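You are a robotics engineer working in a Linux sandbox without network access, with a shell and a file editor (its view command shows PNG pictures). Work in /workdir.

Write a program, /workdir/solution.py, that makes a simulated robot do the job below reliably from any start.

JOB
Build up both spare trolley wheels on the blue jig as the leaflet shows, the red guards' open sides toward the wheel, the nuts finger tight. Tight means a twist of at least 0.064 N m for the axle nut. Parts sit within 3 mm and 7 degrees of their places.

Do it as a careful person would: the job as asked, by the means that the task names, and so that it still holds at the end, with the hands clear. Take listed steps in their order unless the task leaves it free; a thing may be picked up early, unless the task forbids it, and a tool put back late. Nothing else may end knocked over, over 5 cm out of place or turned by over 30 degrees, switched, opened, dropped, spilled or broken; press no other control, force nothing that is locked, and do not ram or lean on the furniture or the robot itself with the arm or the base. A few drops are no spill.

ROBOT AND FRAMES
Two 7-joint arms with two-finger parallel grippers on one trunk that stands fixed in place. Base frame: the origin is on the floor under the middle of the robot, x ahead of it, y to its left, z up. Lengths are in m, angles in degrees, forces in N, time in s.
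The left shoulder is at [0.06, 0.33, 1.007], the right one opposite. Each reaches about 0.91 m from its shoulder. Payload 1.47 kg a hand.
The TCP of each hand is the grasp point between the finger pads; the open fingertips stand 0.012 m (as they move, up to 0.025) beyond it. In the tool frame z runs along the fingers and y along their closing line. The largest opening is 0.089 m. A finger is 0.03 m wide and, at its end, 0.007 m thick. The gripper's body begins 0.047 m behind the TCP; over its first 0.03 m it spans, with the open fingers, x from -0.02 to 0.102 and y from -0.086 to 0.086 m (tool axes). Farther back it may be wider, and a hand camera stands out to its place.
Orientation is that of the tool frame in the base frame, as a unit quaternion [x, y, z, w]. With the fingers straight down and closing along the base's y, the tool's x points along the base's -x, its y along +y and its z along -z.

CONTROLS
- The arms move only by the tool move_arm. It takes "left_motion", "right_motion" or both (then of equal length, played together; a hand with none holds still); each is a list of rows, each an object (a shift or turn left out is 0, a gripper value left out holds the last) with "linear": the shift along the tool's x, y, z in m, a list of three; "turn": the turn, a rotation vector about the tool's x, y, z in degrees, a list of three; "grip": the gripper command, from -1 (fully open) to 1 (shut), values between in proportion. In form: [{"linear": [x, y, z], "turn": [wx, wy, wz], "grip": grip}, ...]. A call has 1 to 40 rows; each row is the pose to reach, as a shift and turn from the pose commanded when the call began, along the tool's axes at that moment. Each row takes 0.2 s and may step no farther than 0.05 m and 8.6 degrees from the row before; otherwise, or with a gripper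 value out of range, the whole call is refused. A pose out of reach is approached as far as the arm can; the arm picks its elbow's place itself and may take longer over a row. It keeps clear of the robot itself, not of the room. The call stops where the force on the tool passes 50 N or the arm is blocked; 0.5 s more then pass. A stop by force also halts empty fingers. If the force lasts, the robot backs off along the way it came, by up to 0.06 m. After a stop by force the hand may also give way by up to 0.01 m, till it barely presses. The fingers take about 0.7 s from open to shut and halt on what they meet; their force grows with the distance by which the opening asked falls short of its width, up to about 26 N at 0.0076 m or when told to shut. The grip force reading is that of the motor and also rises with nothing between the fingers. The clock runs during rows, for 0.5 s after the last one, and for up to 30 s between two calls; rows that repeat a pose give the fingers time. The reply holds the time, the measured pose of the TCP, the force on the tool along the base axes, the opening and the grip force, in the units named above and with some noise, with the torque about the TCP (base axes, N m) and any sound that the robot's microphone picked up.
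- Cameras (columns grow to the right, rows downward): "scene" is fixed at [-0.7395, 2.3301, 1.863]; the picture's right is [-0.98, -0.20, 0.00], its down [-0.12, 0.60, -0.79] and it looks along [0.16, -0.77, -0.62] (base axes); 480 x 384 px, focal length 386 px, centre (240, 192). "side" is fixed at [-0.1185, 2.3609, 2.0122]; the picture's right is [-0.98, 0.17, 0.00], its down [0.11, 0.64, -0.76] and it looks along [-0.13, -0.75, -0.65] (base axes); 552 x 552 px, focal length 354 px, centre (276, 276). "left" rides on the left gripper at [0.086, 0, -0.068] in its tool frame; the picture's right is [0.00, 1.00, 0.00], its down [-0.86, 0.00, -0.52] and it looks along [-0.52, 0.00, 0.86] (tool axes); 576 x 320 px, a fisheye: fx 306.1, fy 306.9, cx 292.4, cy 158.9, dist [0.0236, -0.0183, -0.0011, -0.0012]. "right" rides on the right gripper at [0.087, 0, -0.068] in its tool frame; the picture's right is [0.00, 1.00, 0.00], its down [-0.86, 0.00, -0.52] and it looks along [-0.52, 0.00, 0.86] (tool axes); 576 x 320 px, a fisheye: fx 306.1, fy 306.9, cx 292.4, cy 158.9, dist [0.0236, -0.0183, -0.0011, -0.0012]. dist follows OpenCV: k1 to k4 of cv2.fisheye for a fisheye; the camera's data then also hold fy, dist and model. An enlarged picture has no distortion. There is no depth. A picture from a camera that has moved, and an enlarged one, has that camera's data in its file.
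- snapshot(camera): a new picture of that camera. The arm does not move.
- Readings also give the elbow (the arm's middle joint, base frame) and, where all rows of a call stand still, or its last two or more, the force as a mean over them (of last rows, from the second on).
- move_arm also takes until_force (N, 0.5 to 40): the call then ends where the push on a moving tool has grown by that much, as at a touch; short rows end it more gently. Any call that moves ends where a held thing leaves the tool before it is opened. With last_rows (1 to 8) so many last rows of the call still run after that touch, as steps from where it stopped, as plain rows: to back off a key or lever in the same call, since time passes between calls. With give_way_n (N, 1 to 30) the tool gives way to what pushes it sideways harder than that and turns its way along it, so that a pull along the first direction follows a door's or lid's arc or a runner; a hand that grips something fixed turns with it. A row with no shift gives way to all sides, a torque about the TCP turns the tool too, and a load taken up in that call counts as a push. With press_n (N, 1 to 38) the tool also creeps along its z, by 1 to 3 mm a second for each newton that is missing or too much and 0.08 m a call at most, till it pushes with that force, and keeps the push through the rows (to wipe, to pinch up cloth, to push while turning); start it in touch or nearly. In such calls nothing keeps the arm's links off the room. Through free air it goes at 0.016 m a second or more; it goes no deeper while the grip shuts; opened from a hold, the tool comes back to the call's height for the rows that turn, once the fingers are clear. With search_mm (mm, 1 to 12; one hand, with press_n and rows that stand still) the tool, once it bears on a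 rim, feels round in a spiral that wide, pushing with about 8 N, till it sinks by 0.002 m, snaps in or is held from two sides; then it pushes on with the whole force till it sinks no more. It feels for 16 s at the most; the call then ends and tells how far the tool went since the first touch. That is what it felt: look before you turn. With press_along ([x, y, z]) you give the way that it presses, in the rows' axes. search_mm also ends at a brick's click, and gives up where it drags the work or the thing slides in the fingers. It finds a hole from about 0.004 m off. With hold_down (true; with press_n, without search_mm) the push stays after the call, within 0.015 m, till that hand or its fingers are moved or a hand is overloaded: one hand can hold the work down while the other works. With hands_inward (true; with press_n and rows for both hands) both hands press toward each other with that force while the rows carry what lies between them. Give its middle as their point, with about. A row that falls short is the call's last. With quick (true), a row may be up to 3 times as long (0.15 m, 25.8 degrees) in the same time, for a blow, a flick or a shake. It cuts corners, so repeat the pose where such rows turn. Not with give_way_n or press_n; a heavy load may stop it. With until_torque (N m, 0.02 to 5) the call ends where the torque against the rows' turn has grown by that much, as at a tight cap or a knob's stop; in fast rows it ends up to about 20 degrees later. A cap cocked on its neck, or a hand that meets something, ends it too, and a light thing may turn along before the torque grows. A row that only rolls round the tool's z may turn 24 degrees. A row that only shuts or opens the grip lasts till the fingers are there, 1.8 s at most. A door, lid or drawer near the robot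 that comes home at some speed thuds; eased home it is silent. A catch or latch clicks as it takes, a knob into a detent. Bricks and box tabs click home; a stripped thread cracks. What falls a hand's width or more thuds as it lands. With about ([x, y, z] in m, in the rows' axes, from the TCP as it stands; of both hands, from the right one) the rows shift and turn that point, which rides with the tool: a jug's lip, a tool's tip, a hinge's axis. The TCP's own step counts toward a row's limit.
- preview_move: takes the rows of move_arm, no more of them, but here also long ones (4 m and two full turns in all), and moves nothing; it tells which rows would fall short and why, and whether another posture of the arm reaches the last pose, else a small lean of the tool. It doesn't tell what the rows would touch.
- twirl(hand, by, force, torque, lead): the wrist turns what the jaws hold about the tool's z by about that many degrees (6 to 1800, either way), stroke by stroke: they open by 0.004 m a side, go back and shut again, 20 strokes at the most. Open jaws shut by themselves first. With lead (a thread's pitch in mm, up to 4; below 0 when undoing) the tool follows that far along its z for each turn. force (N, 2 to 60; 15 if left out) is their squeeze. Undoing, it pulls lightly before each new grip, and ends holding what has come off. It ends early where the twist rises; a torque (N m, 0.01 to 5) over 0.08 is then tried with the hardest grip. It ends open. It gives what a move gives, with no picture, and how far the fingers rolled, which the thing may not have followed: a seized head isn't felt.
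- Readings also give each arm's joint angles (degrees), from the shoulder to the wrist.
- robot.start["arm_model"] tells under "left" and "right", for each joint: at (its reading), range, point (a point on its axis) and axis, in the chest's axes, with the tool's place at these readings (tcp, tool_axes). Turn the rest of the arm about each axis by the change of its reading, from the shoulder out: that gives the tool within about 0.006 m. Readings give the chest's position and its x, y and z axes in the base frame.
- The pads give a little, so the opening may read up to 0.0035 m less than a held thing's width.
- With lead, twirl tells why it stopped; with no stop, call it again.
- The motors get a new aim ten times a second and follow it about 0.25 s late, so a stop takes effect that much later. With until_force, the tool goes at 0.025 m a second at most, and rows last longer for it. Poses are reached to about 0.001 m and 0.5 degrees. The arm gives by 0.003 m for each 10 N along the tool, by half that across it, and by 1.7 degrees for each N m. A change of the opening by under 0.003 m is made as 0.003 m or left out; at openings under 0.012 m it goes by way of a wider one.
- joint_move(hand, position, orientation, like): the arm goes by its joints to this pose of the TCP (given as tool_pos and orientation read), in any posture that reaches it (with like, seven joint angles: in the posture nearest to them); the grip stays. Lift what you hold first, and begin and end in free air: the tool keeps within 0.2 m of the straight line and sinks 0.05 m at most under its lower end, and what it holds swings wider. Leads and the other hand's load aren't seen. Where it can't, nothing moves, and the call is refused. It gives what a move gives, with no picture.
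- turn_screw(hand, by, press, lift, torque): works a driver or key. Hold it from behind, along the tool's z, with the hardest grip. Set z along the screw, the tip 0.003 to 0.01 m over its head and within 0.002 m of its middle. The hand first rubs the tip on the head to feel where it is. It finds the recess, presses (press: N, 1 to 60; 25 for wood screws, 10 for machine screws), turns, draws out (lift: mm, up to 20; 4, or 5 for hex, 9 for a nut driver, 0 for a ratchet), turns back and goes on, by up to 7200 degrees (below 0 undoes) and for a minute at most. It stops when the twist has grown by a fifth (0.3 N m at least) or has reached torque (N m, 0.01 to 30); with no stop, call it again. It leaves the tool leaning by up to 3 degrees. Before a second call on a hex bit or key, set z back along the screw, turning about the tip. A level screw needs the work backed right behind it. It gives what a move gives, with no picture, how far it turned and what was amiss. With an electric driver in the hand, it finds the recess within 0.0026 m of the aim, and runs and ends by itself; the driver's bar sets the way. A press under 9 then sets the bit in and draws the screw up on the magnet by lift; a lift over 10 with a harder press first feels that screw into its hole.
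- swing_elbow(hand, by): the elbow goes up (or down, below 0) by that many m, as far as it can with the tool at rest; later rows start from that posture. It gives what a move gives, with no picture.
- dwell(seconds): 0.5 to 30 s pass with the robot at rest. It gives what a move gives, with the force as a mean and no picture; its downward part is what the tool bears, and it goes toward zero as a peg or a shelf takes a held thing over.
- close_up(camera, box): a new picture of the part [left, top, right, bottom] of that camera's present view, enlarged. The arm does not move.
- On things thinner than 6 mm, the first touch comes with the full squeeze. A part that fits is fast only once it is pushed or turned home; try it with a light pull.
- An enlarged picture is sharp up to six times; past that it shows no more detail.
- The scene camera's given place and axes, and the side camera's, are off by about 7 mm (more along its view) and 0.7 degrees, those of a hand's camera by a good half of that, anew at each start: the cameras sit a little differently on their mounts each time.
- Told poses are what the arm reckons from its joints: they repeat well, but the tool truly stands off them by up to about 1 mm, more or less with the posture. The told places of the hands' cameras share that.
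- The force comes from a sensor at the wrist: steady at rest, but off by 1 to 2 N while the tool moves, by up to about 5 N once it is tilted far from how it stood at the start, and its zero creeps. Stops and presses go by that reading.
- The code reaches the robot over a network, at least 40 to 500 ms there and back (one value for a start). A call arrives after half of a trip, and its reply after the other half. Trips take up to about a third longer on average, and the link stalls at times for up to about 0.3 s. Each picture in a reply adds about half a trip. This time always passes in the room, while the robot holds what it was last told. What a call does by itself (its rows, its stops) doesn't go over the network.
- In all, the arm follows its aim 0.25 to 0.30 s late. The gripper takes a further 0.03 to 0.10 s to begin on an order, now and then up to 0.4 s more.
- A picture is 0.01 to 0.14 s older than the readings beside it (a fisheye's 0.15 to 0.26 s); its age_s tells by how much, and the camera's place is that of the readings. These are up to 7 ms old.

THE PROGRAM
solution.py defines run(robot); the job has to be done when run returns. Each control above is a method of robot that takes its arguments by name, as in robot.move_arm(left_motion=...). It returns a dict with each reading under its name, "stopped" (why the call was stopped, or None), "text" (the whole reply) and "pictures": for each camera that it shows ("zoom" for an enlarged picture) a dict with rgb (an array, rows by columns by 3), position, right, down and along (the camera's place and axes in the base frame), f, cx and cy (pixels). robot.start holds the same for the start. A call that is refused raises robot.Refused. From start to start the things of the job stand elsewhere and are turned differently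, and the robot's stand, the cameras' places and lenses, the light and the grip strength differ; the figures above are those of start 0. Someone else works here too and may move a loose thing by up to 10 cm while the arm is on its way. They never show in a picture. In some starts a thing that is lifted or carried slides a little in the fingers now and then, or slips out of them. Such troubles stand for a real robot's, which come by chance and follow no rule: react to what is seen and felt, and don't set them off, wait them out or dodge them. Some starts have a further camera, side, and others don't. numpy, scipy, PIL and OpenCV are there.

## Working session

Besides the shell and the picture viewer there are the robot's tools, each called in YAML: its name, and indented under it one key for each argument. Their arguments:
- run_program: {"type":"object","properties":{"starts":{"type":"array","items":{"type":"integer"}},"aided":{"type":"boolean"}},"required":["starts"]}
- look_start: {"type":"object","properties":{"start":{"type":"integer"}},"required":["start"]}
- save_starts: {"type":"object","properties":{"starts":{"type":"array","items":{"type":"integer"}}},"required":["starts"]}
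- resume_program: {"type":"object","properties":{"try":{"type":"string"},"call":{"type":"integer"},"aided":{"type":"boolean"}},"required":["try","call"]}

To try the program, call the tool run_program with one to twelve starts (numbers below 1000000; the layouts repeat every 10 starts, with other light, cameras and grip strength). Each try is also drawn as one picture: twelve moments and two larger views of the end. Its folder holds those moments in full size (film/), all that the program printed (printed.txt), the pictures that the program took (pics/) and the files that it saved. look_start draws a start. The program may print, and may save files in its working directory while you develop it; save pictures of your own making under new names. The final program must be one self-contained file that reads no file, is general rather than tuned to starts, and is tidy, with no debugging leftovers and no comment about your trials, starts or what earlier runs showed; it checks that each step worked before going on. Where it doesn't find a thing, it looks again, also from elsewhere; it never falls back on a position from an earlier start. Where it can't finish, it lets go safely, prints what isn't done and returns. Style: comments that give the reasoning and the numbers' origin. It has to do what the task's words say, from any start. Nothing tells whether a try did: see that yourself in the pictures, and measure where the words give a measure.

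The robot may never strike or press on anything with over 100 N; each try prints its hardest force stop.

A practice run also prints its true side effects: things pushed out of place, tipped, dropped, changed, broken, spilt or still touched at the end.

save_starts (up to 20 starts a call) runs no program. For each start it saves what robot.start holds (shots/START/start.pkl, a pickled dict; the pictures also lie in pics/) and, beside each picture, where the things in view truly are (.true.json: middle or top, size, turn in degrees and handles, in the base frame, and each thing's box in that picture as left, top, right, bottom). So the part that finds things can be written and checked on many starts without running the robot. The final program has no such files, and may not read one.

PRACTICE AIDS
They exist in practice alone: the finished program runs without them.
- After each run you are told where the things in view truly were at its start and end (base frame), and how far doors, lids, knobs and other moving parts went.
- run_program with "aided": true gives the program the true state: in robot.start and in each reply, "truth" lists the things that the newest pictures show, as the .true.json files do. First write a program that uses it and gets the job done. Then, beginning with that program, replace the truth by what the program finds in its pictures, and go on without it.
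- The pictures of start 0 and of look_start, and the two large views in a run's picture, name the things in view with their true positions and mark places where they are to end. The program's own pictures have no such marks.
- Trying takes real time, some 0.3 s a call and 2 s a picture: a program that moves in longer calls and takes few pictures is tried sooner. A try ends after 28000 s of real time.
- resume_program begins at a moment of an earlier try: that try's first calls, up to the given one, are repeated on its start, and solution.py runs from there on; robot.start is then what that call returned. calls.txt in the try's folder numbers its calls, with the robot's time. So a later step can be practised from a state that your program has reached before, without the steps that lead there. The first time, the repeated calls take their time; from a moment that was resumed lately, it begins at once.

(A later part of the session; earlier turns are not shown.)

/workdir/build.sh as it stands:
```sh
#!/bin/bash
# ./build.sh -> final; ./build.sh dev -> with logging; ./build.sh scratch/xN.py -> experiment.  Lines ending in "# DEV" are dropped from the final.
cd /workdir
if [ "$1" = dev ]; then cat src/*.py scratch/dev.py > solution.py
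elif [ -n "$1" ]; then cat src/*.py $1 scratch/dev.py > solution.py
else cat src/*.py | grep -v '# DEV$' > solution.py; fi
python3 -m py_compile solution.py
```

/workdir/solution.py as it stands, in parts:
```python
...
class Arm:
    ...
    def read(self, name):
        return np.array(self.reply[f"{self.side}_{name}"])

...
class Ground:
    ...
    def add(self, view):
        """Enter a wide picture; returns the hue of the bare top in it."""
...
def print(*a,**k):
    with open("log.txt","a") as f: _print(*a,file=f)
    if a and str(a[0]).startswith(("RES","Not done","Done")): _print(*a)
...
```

resume_program:
  try: "031_start102"
  call: 364

```text
start 102: the program ran to its end; ended at 1892 s after 288 calls; force stops 0; side effects: none; picture: runs/034_start102/film.png
truly, at the start (base frame, m): axle bolt middle [0.572, -0.383, 0.761], turned 110.0 degrees; thread guard middle [0.615, 0.279, 0.762], turned -29.0 degrees; thread guard middle [0.69, 0.237, 0.756], turned -29.0 degrees; ball bearing middle [0.648, -0.203, 0.761], turned -7.0 degrees; ball bearing middle [0.641, -0.259, 0.761], turned -7.0 degrees; spare wheel middle [0.831, -0.054, 0.752], turned 171.0 degrees; axle bolt middle [0.699, -0.436, 0.761], turned 153.0 degrees; thread guard middle [0.573, 0.204, 0.762], turned -29.0 degrees; thread guard middle [0.649, 0.162, 0.756], turned -29.0 degrees; ball bearing middle [0.635, -0.314, 0.761], turned -7.0 degrees; ball bearing middle [0.628, -0.37, 0.761], turned -7.0 degrees; brass spacer middle [0.699, -0.266, 0.763], turned -7.0 degrees; spare wheel middle [0.915, 0.18, 0.752], turned -32.0 degrees; axle nut middle [0.692, -0.321, 0.761], turned -7.0 degrees; axle nut middle [0.686, -0.377, 0.761], turned -7.0 degrees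; axle parts board middle [0.695, -0.293, 0.751], turned -97.0 degrees
truly, at the end (base frame, m): axle bolt middle [0.685, 0.03, 0.781], turned 150.0 degrees; thread guard middle [0.69, 0.237, 0.756], turned -29.0 degrees; ball bearing middle [0.685, 0.03, 0.788], turned -12.0 degrees; brass spacer middle [0.685, -0.1, 0.78], turned 128.0 degrees; spare wheel middle [0.685, 0.03, 0.78], turned -179.0 degrees; axle bolt middle [0.685, -0.1, 0.781], turned -150.0 degrees; thread guard middle [0.649, 0.162, 0.756], turned -29.0 degrees; ball bearing middle [0.628, -0.37, 0.761], turned -7.0 degrees; brass spacer middle [0.685, 0.03, 0.78], turned 29.0 degrees; spare wheel middle [0.685, -0.1, 0.78], turned -56.0 degrees; axle nut middle [0.692, -0.321, 0.761], turned -7.0 degrees; axle nut middle [0.686, -0.377, 0.761], turned -7.0 degrees; guard board middle [0.632, 0.22, 0.752], turned -119.0 degrees; axle parts board middle [0.695, -0.293, 0.751], turned -97.0 degrees; pink box inner wall middle [0.675, 0.472, 0.741], turned to 0.0 degrees (shut 90.0, open 0.0); pink box left front ear middle [0.564, 0.526, 0.741], turned to -0.0 degrees (shut 90.0, open 0.0)
truly, parts that move: pink box inner wall turns from 90 (shut) to 0 (open) degrees: 0 at the start, 0 to 0 on the way, 0 at the end; pink box left front ear turns from 90 (shut) to 0 (open) degrees: -0 at the start, -0 to -0 on the way, -0 at the end
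RES trouble upper bearing left it slipped out of the fingers 508
Done: both wheels are built up and their nuts are tight.
```

```bash
cd /workdir; grep -n "plan\|LEANT\|STEP\|RES\|leant" runs/034*/log.txt | cut -c1-200; awk '/plan.*stand/{f=1} f' runs/034*/log.txt | grep "^#" | sed -E 's/F \[[^]]*\]//' | cut -c1-150 | head -24
```

```text
2:STEP upper bearing left
152:   plan right turn -11 lean 0 awk 9; end turn 36 lean 0 lie [-11.4  -0.   20.2]
163:STEP upper bearing left
175:   plan right turn 38 lean 56 awk 65; end turn 58 lean -34 stand [-7.9  0.  26.7]
186:STEP upper bearing left
187:   plan left turn -0 lean 0 awk 0; end turn 0 lean -0 jig [-0.   0.  27.7]
195:   plan left turn 0 lean 0 awk 0; end turn -0 lean -0 jig [-0.   0.  27.7]
205:RES trouble upper bearing left it slipped out of the fingers 508
208:STEP upper bearing left
322:   plan right turn -30 lean -4 awk 11; end turn 38 lean -4 lie [18.3  0.  19.9]
333:STEP upper bearing left
345:   plan right turn 41 lean 56 awk 65; end turn 58 lean -34 stand [-7.9  0.  26.7]
356:STEP upper bearing left
357:   plan left turn -0 lean -0 awk 0; end turn 0 lean -0 jig [ 0.   0.  27.7]
365:   plan left turn 0 lean -0 awk 0; end turn 0 lean -0 jig [ 0.   0.  27.7]
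#485 t1409 move_arm right  [0.5598, -0.3307, 1.0199]  op 0.0887 g 0.1 J [ 22   4 -23 103   2  72  -2] E-0.323 
#486 t1410 joint_move right  [0.5598, -0.3296, 1.0197]  op 0.0887 g 0.0 J [ 22   4 -23 103   2  72  -1] E-0.322 
#487 t1413 move_arm right  [0.5505, -0.1322, 0.7926]  op 0.032 g 0.1 J [  32   23  -21  133  116   48 -151] E-0.261 
#488 t1416 move_arm right {'until_force': 6} [0.5512, -0.1326, 0.772]  op 0.032 g 0.1 J [  31   27  -21  132  118   50 -153] E-0.254 
#489 t1418 move_arm right  [0.5511, -0.1326, 0.7722]  op 0.0216 g 27.9 J [  31   27  -21  132  118   50 -153] E-0.255 
#490 t1419 move_arm right {'until_force': 15} [0.5509, -0.1318, 0.7852]  op 0.0216 g 27.5 J [  32   25  -21  132  116   49 -152] E-0.259 
#491 t1424 move_arm right  [0.5627, -0.0987, 0.7792]  op 0.0216 g 28.3 J [ 63  56 -42  81   7  74 -56] E-0.109 
#492 t1427 move_arm right {'until_force': 4} [0.5633, -0.0985, 0.769]  op 0.0216 g 28.2 J [ 63  57 -41  81   7  73 -56] E-0.108 stopped in row 12 (rig
#493 t1428 move_arm right  [0.5632, -0.0985, 0.769]  op 0.0316 g 0.1 J [ 63  57 -41  81   7  73 -56] E-0.108 
#494 t1430 move_arm right  [0.5625, -0.0978, 0.8508]  op 0.0316 g 0.0 J [ 64  49 -43  80   3  81 -57] E-0.124 
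#495 t1433 move_arm right  [0.5597, -0.3301, 1.0194]  op 0.0316 g 0.1 J [ 68  15 -76 102  15  75 -11] E-0.268 
#496 t1435 joint_move right  [0.5599, -0.3299, 1.0195]  op 0.0316 g 0.1 J [ 20   4 -21 104   2  72  -1] E-0.323 
#497 t1440 move_arm left  [0.5348, -0.0967, 0.8108]  op 0.0308 g 0.1 J [ 26  45  22  82 -19  57  11] E0.207 
#499 t1445 move_arm left  [0.5573, -0.1221, 0.7843]  op 0.0308 g 0.1 J [ 29  54  21  69 -20  60  10] E0.183 
#501 t1450 move_arm left  [0.5574, -0.1217, 0.7755]  op 0.0308 g 0.1 J [ 29  55  20  69 -20  59  10] E0.183 
#502 t1452 move_arm left {'until_force': 6} [0.557, -0.1215, 0.7677]  op 0.0308 g 0.1 J [ 29  56  20  70 -20  58  10] E0.182 
#503 t1454 move_arm left  [0.5573, -0.1218, 0.7681]  op 0.0216 g 27.8 J [ 29  56  20  69 -20  58  10] E0.182 
#504 t1455 move_arm left {'until_force': 15} [0.5566, -0.1219, 0.7818]  op 0.0216 g 27.8 J [ 29  54  21  69 -20  60  10] E0.183 
#505 t1460 move_arm left  [0.6232, 0.0592, 0.8377]  op 0.0216 g 27.5 J [ 11  39  20  86 -15  58   8] E0.271 
#508 t1464 move_arm left  [0.6691, 0.0377, 0.8377]  op 0.0 g 22.4 J [ 15  51  18  65 -15  66   7] E0.248 stopped in row 5 (left hand): the held thing 
#509 t1465 move_arm left  [0.6691, 0.0375, 0.8375]  op 0.0308 g 0.0 J [ 15  51  18  65 -15  66   7] E0.248 
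#510 t1467 move_arm left  [0.6689, 0.0376, 0.8993]  op 0.0308 g 0.1 J [ 15  48  19  60 -14  74   6] E0.247 
#511 t1469 move_arm left  [0.6298, 0.1066, 0.8817]  op 0.0884 g 0.0 J [ 12  24  12 105 -17  38  34] E0.285 
#513 t1472 move_arm left  [0.6295, -0.0326, 0.881]  op 0.0884 g 0.1 J [ 26  36  12  85 -21  48  47] E0.226 
```

```bash
cd /workdir; cat src/b_view.py src/c_shapes.py
```

```text
# ---------------------------------------------------------------- pictures

MAP_BORDER = 260  # pixels: the farthest that an outline is shifted over a picture
SURE, LIKELY = 0.45, 0.35  # a part that is there shows 50 to 95 % of its edges; clutter bears out some 30 %


class View:
    """A picture with its camera's place and axes (columns: right, down, along)."""

    def __init__(self, picture, place, axes, blind=(), blue=0.0):
        self.rgb = picture["rgb"]
        self.focal = np.array([picture["f"], picture.get("fy", picture["f"])])
        self.centre = np.array([picture["cx"], picture["cy"]])
        self.dist = picture.get("dist")
        self.place, self.axes = place, axes
        self.blind = blind  # boxes (centre, axes, half sizes) that hide things: the fingers
        self.blue = blue  # how blue this camera shows the bench

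    def _bend(self, angle):
        return 1 + sum(k * angle ** (2 * i + 2) for i, k in enumerate(self.dist))

    def project(self, points):
        q = (np.asarray(points) - self.place) @ self.axes
        if self.dist is None:
            return q[..., :2] / np.maximum(q[..., 2:], 1e-6) * self.focal + self.centre
        off_axis = np.maximum(np.hypot(q[..., 0], q[..., 1]), 1e-12)
        angle = np.minimum(np.arctan2(off_axis, q[..., 2]), 1.4)
        return q[..., :2] * (angle * self._bend(angle) / off_axis)[..., None] * self.focal + self.centre

    def rays(self, pixels):
        m = (np.asarray(pixels, float) - self.centre) / self.focal
        depth = np.ones(m.shape[:-1])
        if self.dist is not None:
            bent = angle = np.maximum(np.linalg.norm(m, axis=-1), 1e-9)
            for _ in range(8):
                angle = bent / self._bend(angle)
            depth = bent / np.tan(angle)
        return unit(np.concatenate([m, depth[..., None]], -1)) @ self.axes.T

    def on_level(self, pixels, z):
        d = self.rays(pixels)
        return self.place + d * ((z - self.place[2]) / d[..., 2:])

    def shows(self, points, margin=3):
        """Which points lie in the picture and are not behind a finger."""
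        uv = self.project(points)
        seen = ((uv > margin) & (uv < np.array(self.rgb.shape[1::-1]) - 1 - margin)).all(-1)
        for centre, axes, half in self.blind:
            eye, d = (self.place - centre) @ axes, (points - self.place) @ axes
            d = np.where(abs(d) < 1e-9, 1e-9, d)
            a, b = (-half - eye) / d, (half - eye) / d
            enter, leave = np.minimum(a, b).max(-1), np.maximum(a, b).min(-1)
            seen &= ~((enter < leave) & (enter < 1) & (leave > 0))
        return seen

    def scale_at(self, point):
        """Pixels to the metre."""
        return self.focal[0] / np.linalg.norm(point - self.place)

    def shrunk(self, point, scale):
        """The same view with no more than this scale at point: coarse guesses match coarse pictures."""
        size = np.array(self.rgb.shape[1::-1])
        small = np.rint(size * min(1.0, scale / self.scale_at(point))).astype(int)
        (f, fy), (cx, cy) = self.focal * small / size, (self.centre + 0.5) * small / size - 0.5
        rgb = cv2.resize(self.rgb, small.tolist(), interpolation=cv2.INTER_AREA)
        return View(dict(rgb=rgb, f=f, fy=fy, cx=cx, cy=cy), self.place, self.axes, self.blind)

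    def blue_over_red(self):
        tone = np.log(cv2.GaussianBlur(self.rgb, (0, 0), 1.2) + np.float32(8))
        return tone[..., 2] - tone[..., 0]

    def hue(self, points):
        """How much bluer than the bench these points look, whatever their shade: steel reads -0.2 to -0.4,
        the wooden boards -0.8, the guards' red -1 and brass less still."""
        return pick_pixels(self.blue_over_red, self.project(points))[..., 0] - self.blue

    def blurred_slopes(self, blur):
        """Colour gradients along columns and rows, in units of the picture's grain.

        The square root evens out the contrast of dark and bright parts."""
        tone = cv2.GaussianBlur(np.sqrt(self.rgb.astype(np.float32) + 4), (0, 0), blur)
        du, dv = (cv2.Sobel(tone, -1, a, 1 - a) / 8 for a in (1, 0))
        grain = np.median(np.sqrt((du ** 2 + dv ** 2).sum(-1))) + 0.003
        return du / grain, dv / grain

    def slopes(self):
        return self.blurred_slopes(1.0)

    def edge_maps(self):
        """For each of 12 directions, how clearly an edge crosses it at each pixel (0 to 1)."""
        du, dv = self.blurred_slopes(1.5)
        uu, uv, vv = (du * du).sum(-1), (du * dv).sum(-1), (dv * dv).sum(-1)
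        power = uu + vv + 1e-9
        weight = np.sqrt(power) / (np.sqrt(power) + 4.0)
        shares = [(uu * np.cos(a) ** 2 + uv * np.sin(2 * a) + vv * np.sin(a) ** 2) / power
                  for a in np.arange(12) * np.pi / 12]
        return [np.pad((weight * share ** 3).astype(np.float32), MAP_BORDER) for share in shares]


def pick_pixels(image, uv):
    """Interpolated picture values at an array of pixel places."""
    flat = uv.reshape(-1, 2)
    planes = np.moveaxis(np.atleast_3d(image), -1, 0)
    values = [ndimage.map_coordinates(p, flat.T[::-1], order=1, mode="nearest") for p in planes]
    return np.stack(values, -1).reshape(uv.shape[:-1] + (-1,))


# ---------------------------------------------------------------- edge models

def hex_radius(x, y):
    """Half the width across flats of the hexagon through (x, y); its flats face the x axis."""
    return np.maximum(abs(x), abs(x) * 0.5 + abs(y) * np.sqrt(0.75))


class Shape:
    """A part as its edges, in mm about its own z axis, from its foot.

    Each body is a closed outline of (radius, height) corners.  A third entry "hex" makes that
    corner a hexagon of this half width across flats; "plain" marks a corner that shows no edge."""

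    def __init__(self, *bodies, hues=(-0.55, -0.11)):
        self.hues = hues  # steel and grey plastic, unless told otherwise
        self.bodies = [[(c[0] * MM, c[1] * MM, c[2] if len(c) > 2 else "round") for c in b] for b in bodies]
        self.radius = max(c[0] for b in self.bodies for c in b)
        self.height = max(c[1] for b in self.bodies for c in b)
        self.size = max(2 * self.radius, self.height)
        self.six_sided = any(c[2] == "hex" for b in self.bodies for c in b)
        across = np.linspace(-1, 1, 14) * self.radius
        box = grid(across, across, np.linspace(0.04, 0.96, 9) * self.height)
        self.filling = box[self.contains(box)]
        self.hull = np.array([rot_z(a) @ [self.radius, 0, z] for z in (0, self.height) for a in range(0, 360, 15)])
        steps = np.linspace(0, 1, 120)
        cut = grid([0], 1.2 * self.radius * steps, 0.999 * self.height * steps).reshape(120, 120, 3)
        self.profile = cut[:, 0, 1], np.where(self.contains(cut), cut[..., 2], -1).max(1)  # its top by the radius

    def contains(self, p):
        radii = {False: np.hypot(p[..., 0], p[..., 1]), True: hex_radius(p[..., 0], p[..., 1])}
        z, solid = p[..., 2], False
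        for body in self.bodies:
            odd = np.zeros(z.shape, bool)  # crossings of the outline on the way outward
            for (r0, z0, k0), (r1, z1, k1) in zip(body, body[1:] + body[:1]):
                if z0 != z1:
                    wall = r0 + (z - z0) * (r1 - r0) / (z1 - z0)
                    odd ^= ((z0 > z) != (z1 > z)) & (radii[k0 == k1 == "hex"] < wall)
            solid = solid | odd
        return solid

    def edges(self, eye, pitch):
        """Points and directions, every pitch or so, of the edges in sight from eye."""
        runs = []

        def line(a, b):
            n = int(np.linalg.norm(b - a) / pitch) + 1
            runs.append((a + (b - a) * ((np.arange(n) + 0.5) / n)[:, None], np.tile(unit(b - a), (n, 1))))

        def around(r, z, angle):
            return np.stack([r * np.cos(angle), r * np.sin(angle), np.full_like(angle, z)], -1)

        corners = np.radians(np.arange(30.0, 391.0, 60.0))
        for body in self.bodies:
            for (r, z, kind), (r1, z1, kind1) in zip(body, body[1:] + body[:1]):
                if kind == "hex":
                    ring = around(r / np.sqrt(0.75), z, corners)
                    for a, b in zip(ring, ring[1:]):
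                        line(a, b)
                        if kind1 == "hex" and z1 != z:
                            line(a, at_height(a, z1))
                elif kind == "round" and r > 0:
                    angle = np.linspace(0, 2 * np.pi, int(2 * np.pi * r / pitch) + 6, endpoint=False)
                    runs.append((around(r, z, angle), around(1.0, 0.0, angle + np.pi / 2)))
                if "hex" not in (kind, kind1) and r == r1 > 0 and z1 > z and np.hypot(*eye[:2]) > r:
                    grazing = np.arctan2(eye[1], eye[0]) + np.arccos(r / np.hypot(*eye[:2])) * np.array([-1, 1])
                    for a in around(r, z, grazing):
                        line(a, at_height(a, z1))
        points, tangents = (np.concatenate(x) for x in zip(*runs))
        steps = np.geomspace(0.2 * MM, 2 * self.radius + self.height, 40)
        hidden = self.contains(points[:, None] + unit(eye - points)[:, None] * steps[:, None]).any(1)
        return points[~hidden], tangents[~hidden]


def outline(view, shape, place, axes, gap=5.0):
    """The shape's edges that the view shows, gap pixels apart: own points and picture normals."""
    points, tangents = shape.edges((view.place - place) @ axes, gap / view.scale_at(place))
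    keep = view.shows(points @ axes.T + place)
    points, tangents = points[keep], tangents[keep]
    along = unit(view.project((points + 1e-5 * tangents) @ axes.T + place) - view.project(points @ axes.T + place))
    return points, along[:, ::-1] * [1, -1]


def shares(normals):
    """Weights that sum to one and give each direction of edge the same say: two long lines alone, as
    along a board, don't make a bolt."""
    weights = 1 / (((normals @ normals.T) ** 8).mean(1) + 0.1)
    return weights / weights.sum()


def score_map(view, guess, reach):
    """How well the outline of a guess lies on edges when it is shifted by whole pixels, up to reach (m)."""
    points, normals = outline(view, guess.shape, guess.place, guess.axes)
    span, maps = min(int(reach * view.scale_at(guess.place)) + 2, MAP_BORDER), view.edge_maps
    score = np.zeros((2 * span + 1, 2 * span + 1), np.float32)
    uv = np.rint(view.project(guess.carry(points))).astype(int) + MAP_BORDER - span
    ways = np.rint(np.arctan2(normals[:, 1], normals[:, 0]) / np.pi * len(maps)).astype(int) % len(maps)
    for (u, v), way, share in zip(uv, ways, shares(normals).tolist() if len(uv) else ()):
        score += share * maps[way][v:v + len(score), u:u + len(score)]
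    return score * min(len(uv) / 24, 1)


def slide_over(view, guess, reach):
    """Shift a guess sideways by up to reach (m); the best score and the guess moved there."""
    score = score_map(view, guess, reach)
    shift = np.array(np.unravel_index(score.argmax(), score.shape))[::-1] - len(score) // 2
    return score.max(), guess.moved(view.on_level(view.project(guess.middle) + shift, guess.middle[2]) - guess.middle)


def nearest_edges(view, uv, normals, span):
    """The picture's edge within span pixels along each normal: its offset and clearness (0 to 1)."""
    t = np.arange(-span - 0.5, span + 0.51, 0.5)
    du, dv = (pick_pixels(g, uv[:, None] + normals[:, None] * t[:, None]) for g in view.slopes)
    nu, nv = normals[:, None, :1], normals[:, None, 1:]
    across, along = np.linalg.norm(du * nu + dv * nv, axis=-1), np.linalg.norm(dv * nu - du * nv, axis=-1)
    mid = across[:, 1:-1]
    peak = (mid >= across[:, :-2]) & (mid > across[:, 2:]) & (along[:, 1:-1] < 0.5 * mid)
    clear = peak * mid ** 2 / (mid ** 2 + 4.0 ** 2)
    rows, k = np.arange(len(uv)), (clear * np.exp(-(t[1:-1] / span) ** 2)).argmax(1)
    a, b, c = (across[rows, k + i] for i in range(3))
    return t[k + 1] + 0.25 * np.clip((a - c) / np.minimum(a - 2 * b + c, -1e-9), -2, 2), clear[rows, k]


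class Fit:
    """Where a shape is: its foot and its axes, and the share and number of its edge points that were seen."""

    def __init__(self, shape, place, axes=np.eye(3), support=0.0, evidence=0.0):
        self.shape, self.place, self.axes, self.support, self.evidence = shape, place, axes, support, evidence

    @property
    def yaw(self):
        return float(np.degrees(np.arctan2(self.axes[1, 0], self.axes[0, 0])))

    @property
    def tilt(self):
        return float(np.degrees(np.arccos(np.clip(self.axes[2, 2], -1, 1))))

    @property
    def middle(self):
        return self.place + self.axes[:, 2] * self.shape.height / 2

    @property
    def top(self):
        return self.place + self.axes[:, 2] * self.shape.height

    def carry(self, points):
        """Points given in the shape's own frame, in the base frame."""
        return points @ self.axes.T + self.place

    def contains(self, points):
        return self.shape.contains((points - self.place) @ self.axes)

    @property
    def hull(self):
        return self.carry(self.shape.hull)

    def roof(self, points, margin):
        """The height of its top under each point; with a margin, or tilted, it counts as a larger cylinder."""
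        off = apart(points, self.middle)
        if margin or self.tilt > 3:
            return np.where(off < apart(self.hull, self.middle).max() + margin, self.hull[:, 2].max(), 0)
        return self.place[2] + np.interp(off, *self.shape.profile)

    def has_its_colour(self, view):
        """Polished steel mirrors the bench at its sides, so a fifth of the part's outline has to do."""
        hue, (least, most) = view.hue(self.carry(self.shape.filling)), self.shape.hues
        return np.mean((least < hue) & (hue < most)) > 0.2

    def moved(self, shift=0.0, turn=np.eye(3)):
        """The same shifted, and turned about its middle."""
        return self.out_of(self.middle - turn @ self.middle + shift, turn)

    def out_of(self, place, axes):
        """From the frame with this place and axes to the base frame."""
        return Fit(self.shape, place + axes @ self.place, axes @ self.axes, self.support, self.evidence)

    def into(self, place, axes):
        return self.out_of(-axes.T @ place, axes.T)


def refine(views, guess, slack, start=None):
    """Draw a shape's edges onto those of the pictures, beginning at the place start.

    The result is held to the guess within the slack: sideways and in height (m), and in tilt (degrees)."""
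    shape, tilt = guess.shape, np.radians(slack[2])
    slack = np.array([slack[0], slack[0], slack[1], tilt, tilt, float(shape.six_sided)]) + 1e-9
    x = np.r_[np.zeros(3) if start is None else start - guess.place, np.zeros(3)]

    def pose(x):
        return guess.place + x[:3], guess.axes @ rot(x[3:])

    def pixels(view, points, x):
        place, axes = pose(x)
        return view.project(points @ axes.T + place)

    for span in (4, 3, 2, 2):
        slopes, offsets, clears, says = [], [], [], []
        for view in views:
            points, normals = outline(view, shape, *pose(x), gap=3.0)
            if len(points):
                uv = pixels(view, points, x)
                offset, clear = nearest_edges(view, uv, normals, span)
                slopes.append(np.stack([((pixels(view, points, x + d) - uv) * normals).sum(1) / 1e-6
                                        for d in np.eye(6) * 1e-6], 1))
                offsets.append(offset)
                clears.append(clear)
                says.append(shares(normals) * len(points))
        if sum(map(len, offsets)) < 12:
            return Fit(shape, guess.place, guess.axes)
        slope, offset, clear = np.concatenate(slopes), np.concatenate(offsets), np.concatenate(clears)
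        miss = np.zeros_like(offset)
        for _ in range(6):
            # Errors of neighbouring points go together, so all of them count as some 30 of half a pixel.
            weight = clear / (1 + (miss / (0.3 * span)) ** 2) ** 2 * 120 / len(offset)
            step = np.linalg.solve((slope.T * weight) @ slope + np.diag(slack ** -2.0),
                                   slope.T @ (weight * offset) - x / slack ** 2)
            miss = offset - slope @ step
        x, borne_out = x + step, clear * (abs(miss) < 1.0)
    return Fit(shape, *pose(x), float(np.mean(borne_out * np.concatenate(says))), borne_out.sum())


def locate(view, guesses, reach, slack):
    """Find a shape in one picture within reach (m) of one of these guesses; the three likeliest are refined."""
    trials = sorted((slide_over(view, guess, reach) + (guess,) for guess in guesses), key=lambda trial: -trial[0])
    fits = [refine([view], guess, slack, slide_over(view, shifted, min(reach, 2 * MM))[1].place)
            for score, shifted, guess in trials[:3] if score > 0.2]
    return max(fits, key=lambda fit: fit.support, default=Fit(guesses[0].shape, guesses[0].place, guesses[0].axes))


def crossing(views, points):
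    """Where two views' lines of sight, each through its point, cross; and by how much they miss each other."""
    rays = [unit(point - view.place) for point, view in zip(points, views)]
    lengths = np.linalg.lstsq(np.transpose([rays[0], -rays[1]]), views[1].place - views[0].place, rcond=None)[0]
    first, second = (view.place + ray * length for view, ray, length in zip(views, rays, lengths))
    return (first + second) / 2, np.linalg.norm(first - second)


def variants(fit, rises=(0,), spins=(0,), along=UP):
    """Guesses round a fit: raised by so many mm (moving in the direction along), and spun by so many degrees."""
    return [fit.moved(along / along[2] * rise * MM, rot(fit.axes[:, 2] * np.radians(spin)))
            for rise in rises for spin in (spins if fit.shape.six_sided else (0,))]


def attitudes(fit, most, step, spins=(0,)):
    """Guesses round a fit: tilted to all sides by up to most degrees, step apart, and spun."""
    tilts = [rot(fit.axes @ rot_z(side)[:, 1] * np.radians(tilt)) for tilt in range(0, most + 1, step)
             for side in np.linspace(0, 360, int(360 * np.sin(np.radians(tilt)) / step) + 1, endpoint=False)]
    return [spun.moved(turn=tilt) for spun in variants(fit, spins=spins) for tilt in tilts]


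def match_pair(views, guesses, reach, rise):
    """Shift each guess by up to reach sideways and rise in height till it suits both views; best first.

    Each good place in the first picture is a line of sight, which is followed through the second."""
    matches = []
    for guess in guesses:
        first, second = (score_map(view, guess, reach + rise / 2) for view in views)
        peaks = np.argwhere((first == cv2.dilate(first, np.ones((7, 7)))) & (first > 0.15))
        peaks = peaks[np.argsort(-first[tuple(peaks.T)])[:8]]
        spots = views[0].on_level(views[0].project(guess.middle) + peaks[:, None, ::-1] - len(first) // 2,
                                  guess.middle[2] + np.linspace(-rise, rise, 33)[:, None])
        u, v = np.rint(views[1].project(spots) - views[1].project(guess.middle)).astype(int).T + len(second) // 2
        scores = first[tuple(peaks.T)] * cv2.dilate(second, np.ones((3, 3)))[v.clip(0, len(second) - 1),
                                                                             u.clip(0, len(second) - 1)]
        matches += [(line.max(), guess, places[line.argmax()]) for line, places in zip(scores.T, spots)]
    return (guess.moved(middle - guess.middle) for _, guess, middle in sorted(matches, key=lambda match: -match[0]))


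def weakest_side(view, fit):
    """The share of a fit's edges that the view bears out, in the direction where that is least.

    A flat part seen edge-on is little more than a line, and any long edge bears that out in one direction."""
    points, normals = outline(view, fit.shape, fit.place, fit.axes)
    if len(points) < 12:
        return 0.0
    clear = nearest_edges(view, view.project(fit.carry(points)), normals, 2)[1]
    spread = normals.T @ normals + 1e-3 * np.eye(2)
    return np.linalg.eigvals(np.linalg.solve(spread, (normals.T * clear) @ normals)).real.min()


def settle_pair(views, rough):
    """The exact pose near a rough one.  Its support is that of the single views, which a joint fit
    would understate: the cameras' places disagree by a pixel or two."""
    size, fits = rough.shape.size, []
    small = [view.shrunk(rough.middle, 70 / size) for view in views]
    large = [view.shrunk(rough.middle, 160 / size) for view in views]
    guesses = attitudes(rough, 18, 6, range(0, 60, 15))
    for guess in itertools.islice(match_pair(small, guesses, 0.002 + size / 15, 0.003 + size / 15), 4):
        fit = refine(large, refine(small, guess, (0.003, 0.005, 8)), (0.002, 0.003, 6))
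        singles = [refine([view], fit, (0.0005, 0.0005, 0)) for view in large]
        fit.support = min(np.mean([single.support for single in singles]), sum(map(weakest_side, large, singles)))
        fits.append(fit)
    return max(fits, key=lambda fit: fit.support, default=rough)


# ---------------------------------------------------------------- the parts
# Sizes in mm, measured in enlarged pictures from several sides (M8 bolt, 608 bearing).

def turned_over(body, height):
    return [(c[0], height - c[1]) + tuple(c[2:]) for c in reversed(body)]


_GUARD = [(4.2, 0.6), (4.8, 0), (25, 0), (26, 1), (26, 9), (23.75, 9), (23.75, 2), (7, 2), (7, 3), (4.8, 3),
          (4.2, 2.4)]
_WHEEL_TOP = [(45, 19.5), (42, 24, "plain"), (35, 24), (32, 24), (32, 15), (14.5, 15), (14.5, 24), (12.15, 24),
              (11.2, 23), (11.2, 17), (7.3, 17), (6.5, 16.2)]
_TIP = [(4, 39.9), (3, 42.2), (0, 42.2)]
RED, BRASS = (-np.inf, -0.6), (-np.inf, -1.0)

BOLT = Shape([(0, 0), (6.5, 0, "hex"), (6.5, 4.9, "hex"), (0, 4.9)], [(0, 4.9), (4, 4.9, "plain"), (4, 28)] + _TIP)
BOLT_END = Shape([(0, 35.5), (4, 35.5, "plain")] + _TIP)
GUARD_UP = Shape(_GUARD, hues=RED)
GUARD_DOWN = Shape(turned_over(_GUARD, 9), hues=RED)
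BEARING = Shape([(4.2, 0, "plain"), (11, 0, "plain"), (11, 6.5), (10.5, 7), (9.9, 7), (9.4, 6.5), (6.2, 6.5),
                 (5.7, 7), (4.7, 7), (4.2, 6.5)])
SPACER = Shape([(4.2, 0, "plain"), (6.2, 0.3), (6.2, 9.5), (5.7, 10), (4.7, 10), (4.2, 9.4)], hues=BRASS)
NUT = Shape([(4.25, 0, "plain"), (6.5, 0, "hex"), (6.5, 6.4, "hex"), (4.25, 6.4)])
WHEEL = Shape([(6.5, 0, "plain"), (42, 0, "plain"), (45, 4.5)] + _WHEEL_TOP)
SOCKET = Shape([(0, 0), (15.93, 0, "plain"), (15.93, 9.5), (15.43, 10), (6.7, 10, "hex"), (6.7, 5, "plain"), (0, 5)])
PARTS = WHEEL, GUARD_UP, GUARD_DOWN, BEARING, BOLT, SPACER, NUT


@functools.lru_cache
def peg_for(shape):
    """A board's peg: a shoulder a little narrower than its part, and a pin."""
    shoulder = min(0.85 * shape.radius / MM, 20)
    return Shape([(0, 0), (shoulder, 0), (shoulder, 8), (3, 8), (3, 14), (0, 14)])


@functools.lru_cache
def bolt_stencil(yaw):
    """Weights, on a 0.5 mm grid, that compare the grey stripe of a lying bolt with the 4 mm round it.

    The stripe is 8.4 mm wide at the head, 5.8 mm along the shank and 4.2 mm along the thread."""
    along, across, _ = (grid(*[np.arange(-26, 26.1, 0.5)] * 2, [0]) @ rot_z(yaw)).T
    outside = np.maximum(abs(across) - np.interp(along, [-16.2, -16, 6.9, 7.1], [4.2, 2.9, 2.9, 2.1]), abs(along) - 21)
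    stripe = np.clip(0.5 - 2 * outside, 0, 1)
    halo = (outside < 4) - stripe
    return (stripe / stripe.sum() - halo / halo.sum()).reshape(105, 105).astype(np.float32)


def grey_stripe(view, spot, reach):
    """The best match for a bolt that lies at spot's height within reach of it.

    Its sides mirror the bench and show no edges; its top mirrors the room, as a grey stripe."""
    steps = np.arange(-reach - 0.026, reach + 0.026, 0.5 * MM)
    points = spot + grid(steps, steps, [0]).reshape(len(steps), -1, 3)
    hue = view.hue(points)
    hue -= np.maximum(ndimage.grey_closing(hue, 24), 0)  # the jig, and the bench in the shade, are bluer
    grey = np.float32(np.where(view.shows(points), np.interp(hue, [-0.65, -0.45, -0.19, -0.06], [0, 1, 1, 0]), 0.5))
    scores = np.array([cv2.filter2D(grey, -1, bolt_stencil(yaw))[52:-52, 52:-52] for yaw in range(0, 360, 4)])
    k, row, column = np.unravel_index(scores.argmax(), scores.shape)
    fit = Fit(BOLT, points[row + 52, column + 52] - UP * BOLT.height / 2, evidence=np.inf)
    fit.support = scores.max() - 0.1  # a bolt scores some 0.8, and the rim of a large grey thing up to 0.5
    # It rests on a flat of its head and on its tip, which is 4 degrees lower.
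    return fit.moved(turn=rot_z(4 * k) @ rot([0, np.radians(94), 0]))
```

```bash
cd /workdir; ./build.sh; awk 'length>120{print FILENAME": "FNR": "length}' solution.py; grep -n "DEV\|dbg\|RES \|open(\|pickle\|truth" solution.py; grep -n "print(" solution.py; wc solution.py; cp solution.py scratch/final_v7.py; python3 - <<'E'
import ast,builtins
src=open('/workdir/solution.py').read(); t=ast.parse(src)
defined=set(dir(builtins))
for n in ast.walk(t):
    if isinstance(n,(ast.FunctionDef,ast.ClassDef)): defined.add(n.name)
    elif isinstance(n,ast.Name) and isinstance(n.ctx,ast.Store): defined.add(n.id)
    elif isinstance(n,ast.arg): defined.add(n.arg)
    elif isinstance(n,ast.alias): defined.add((n.asname or n.name).split('.')[0])
    elif isinstance(n,ast.ExceptHandler) and n.name: defined.add(n.name)
used={n.id for n in ast.walk(t) if isinstance(n,ast.Name) and isinstance(n.ctx,ast.Load)}|{n.attr for n in ast.walk(t) if isinstance(n,ast.Attribute)}
print('undefined',{n.id for n in ast.walk(t) if isinstance(n,ast.Name)}-defined)
print('unused',[n.name for n in ast.walk(t) if isinstance(n,ast.FunctionDef) and n.name not in used and not n.name.startswith('__')])
E
df -h /workdir | tail -1
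```

```text
1746:        print("Done: both wheels are built up and their nuts are tight.")
1748:        print(f"Not done: {', '.join(f'{side} {step.name}' for step, side in job.to_do)}.  At the first: {trouble}.")
 1753 11849 93032 solution.py
undefined set()
unused ['run']
/dev/vda        252G  5.3G   76G   7% /
```

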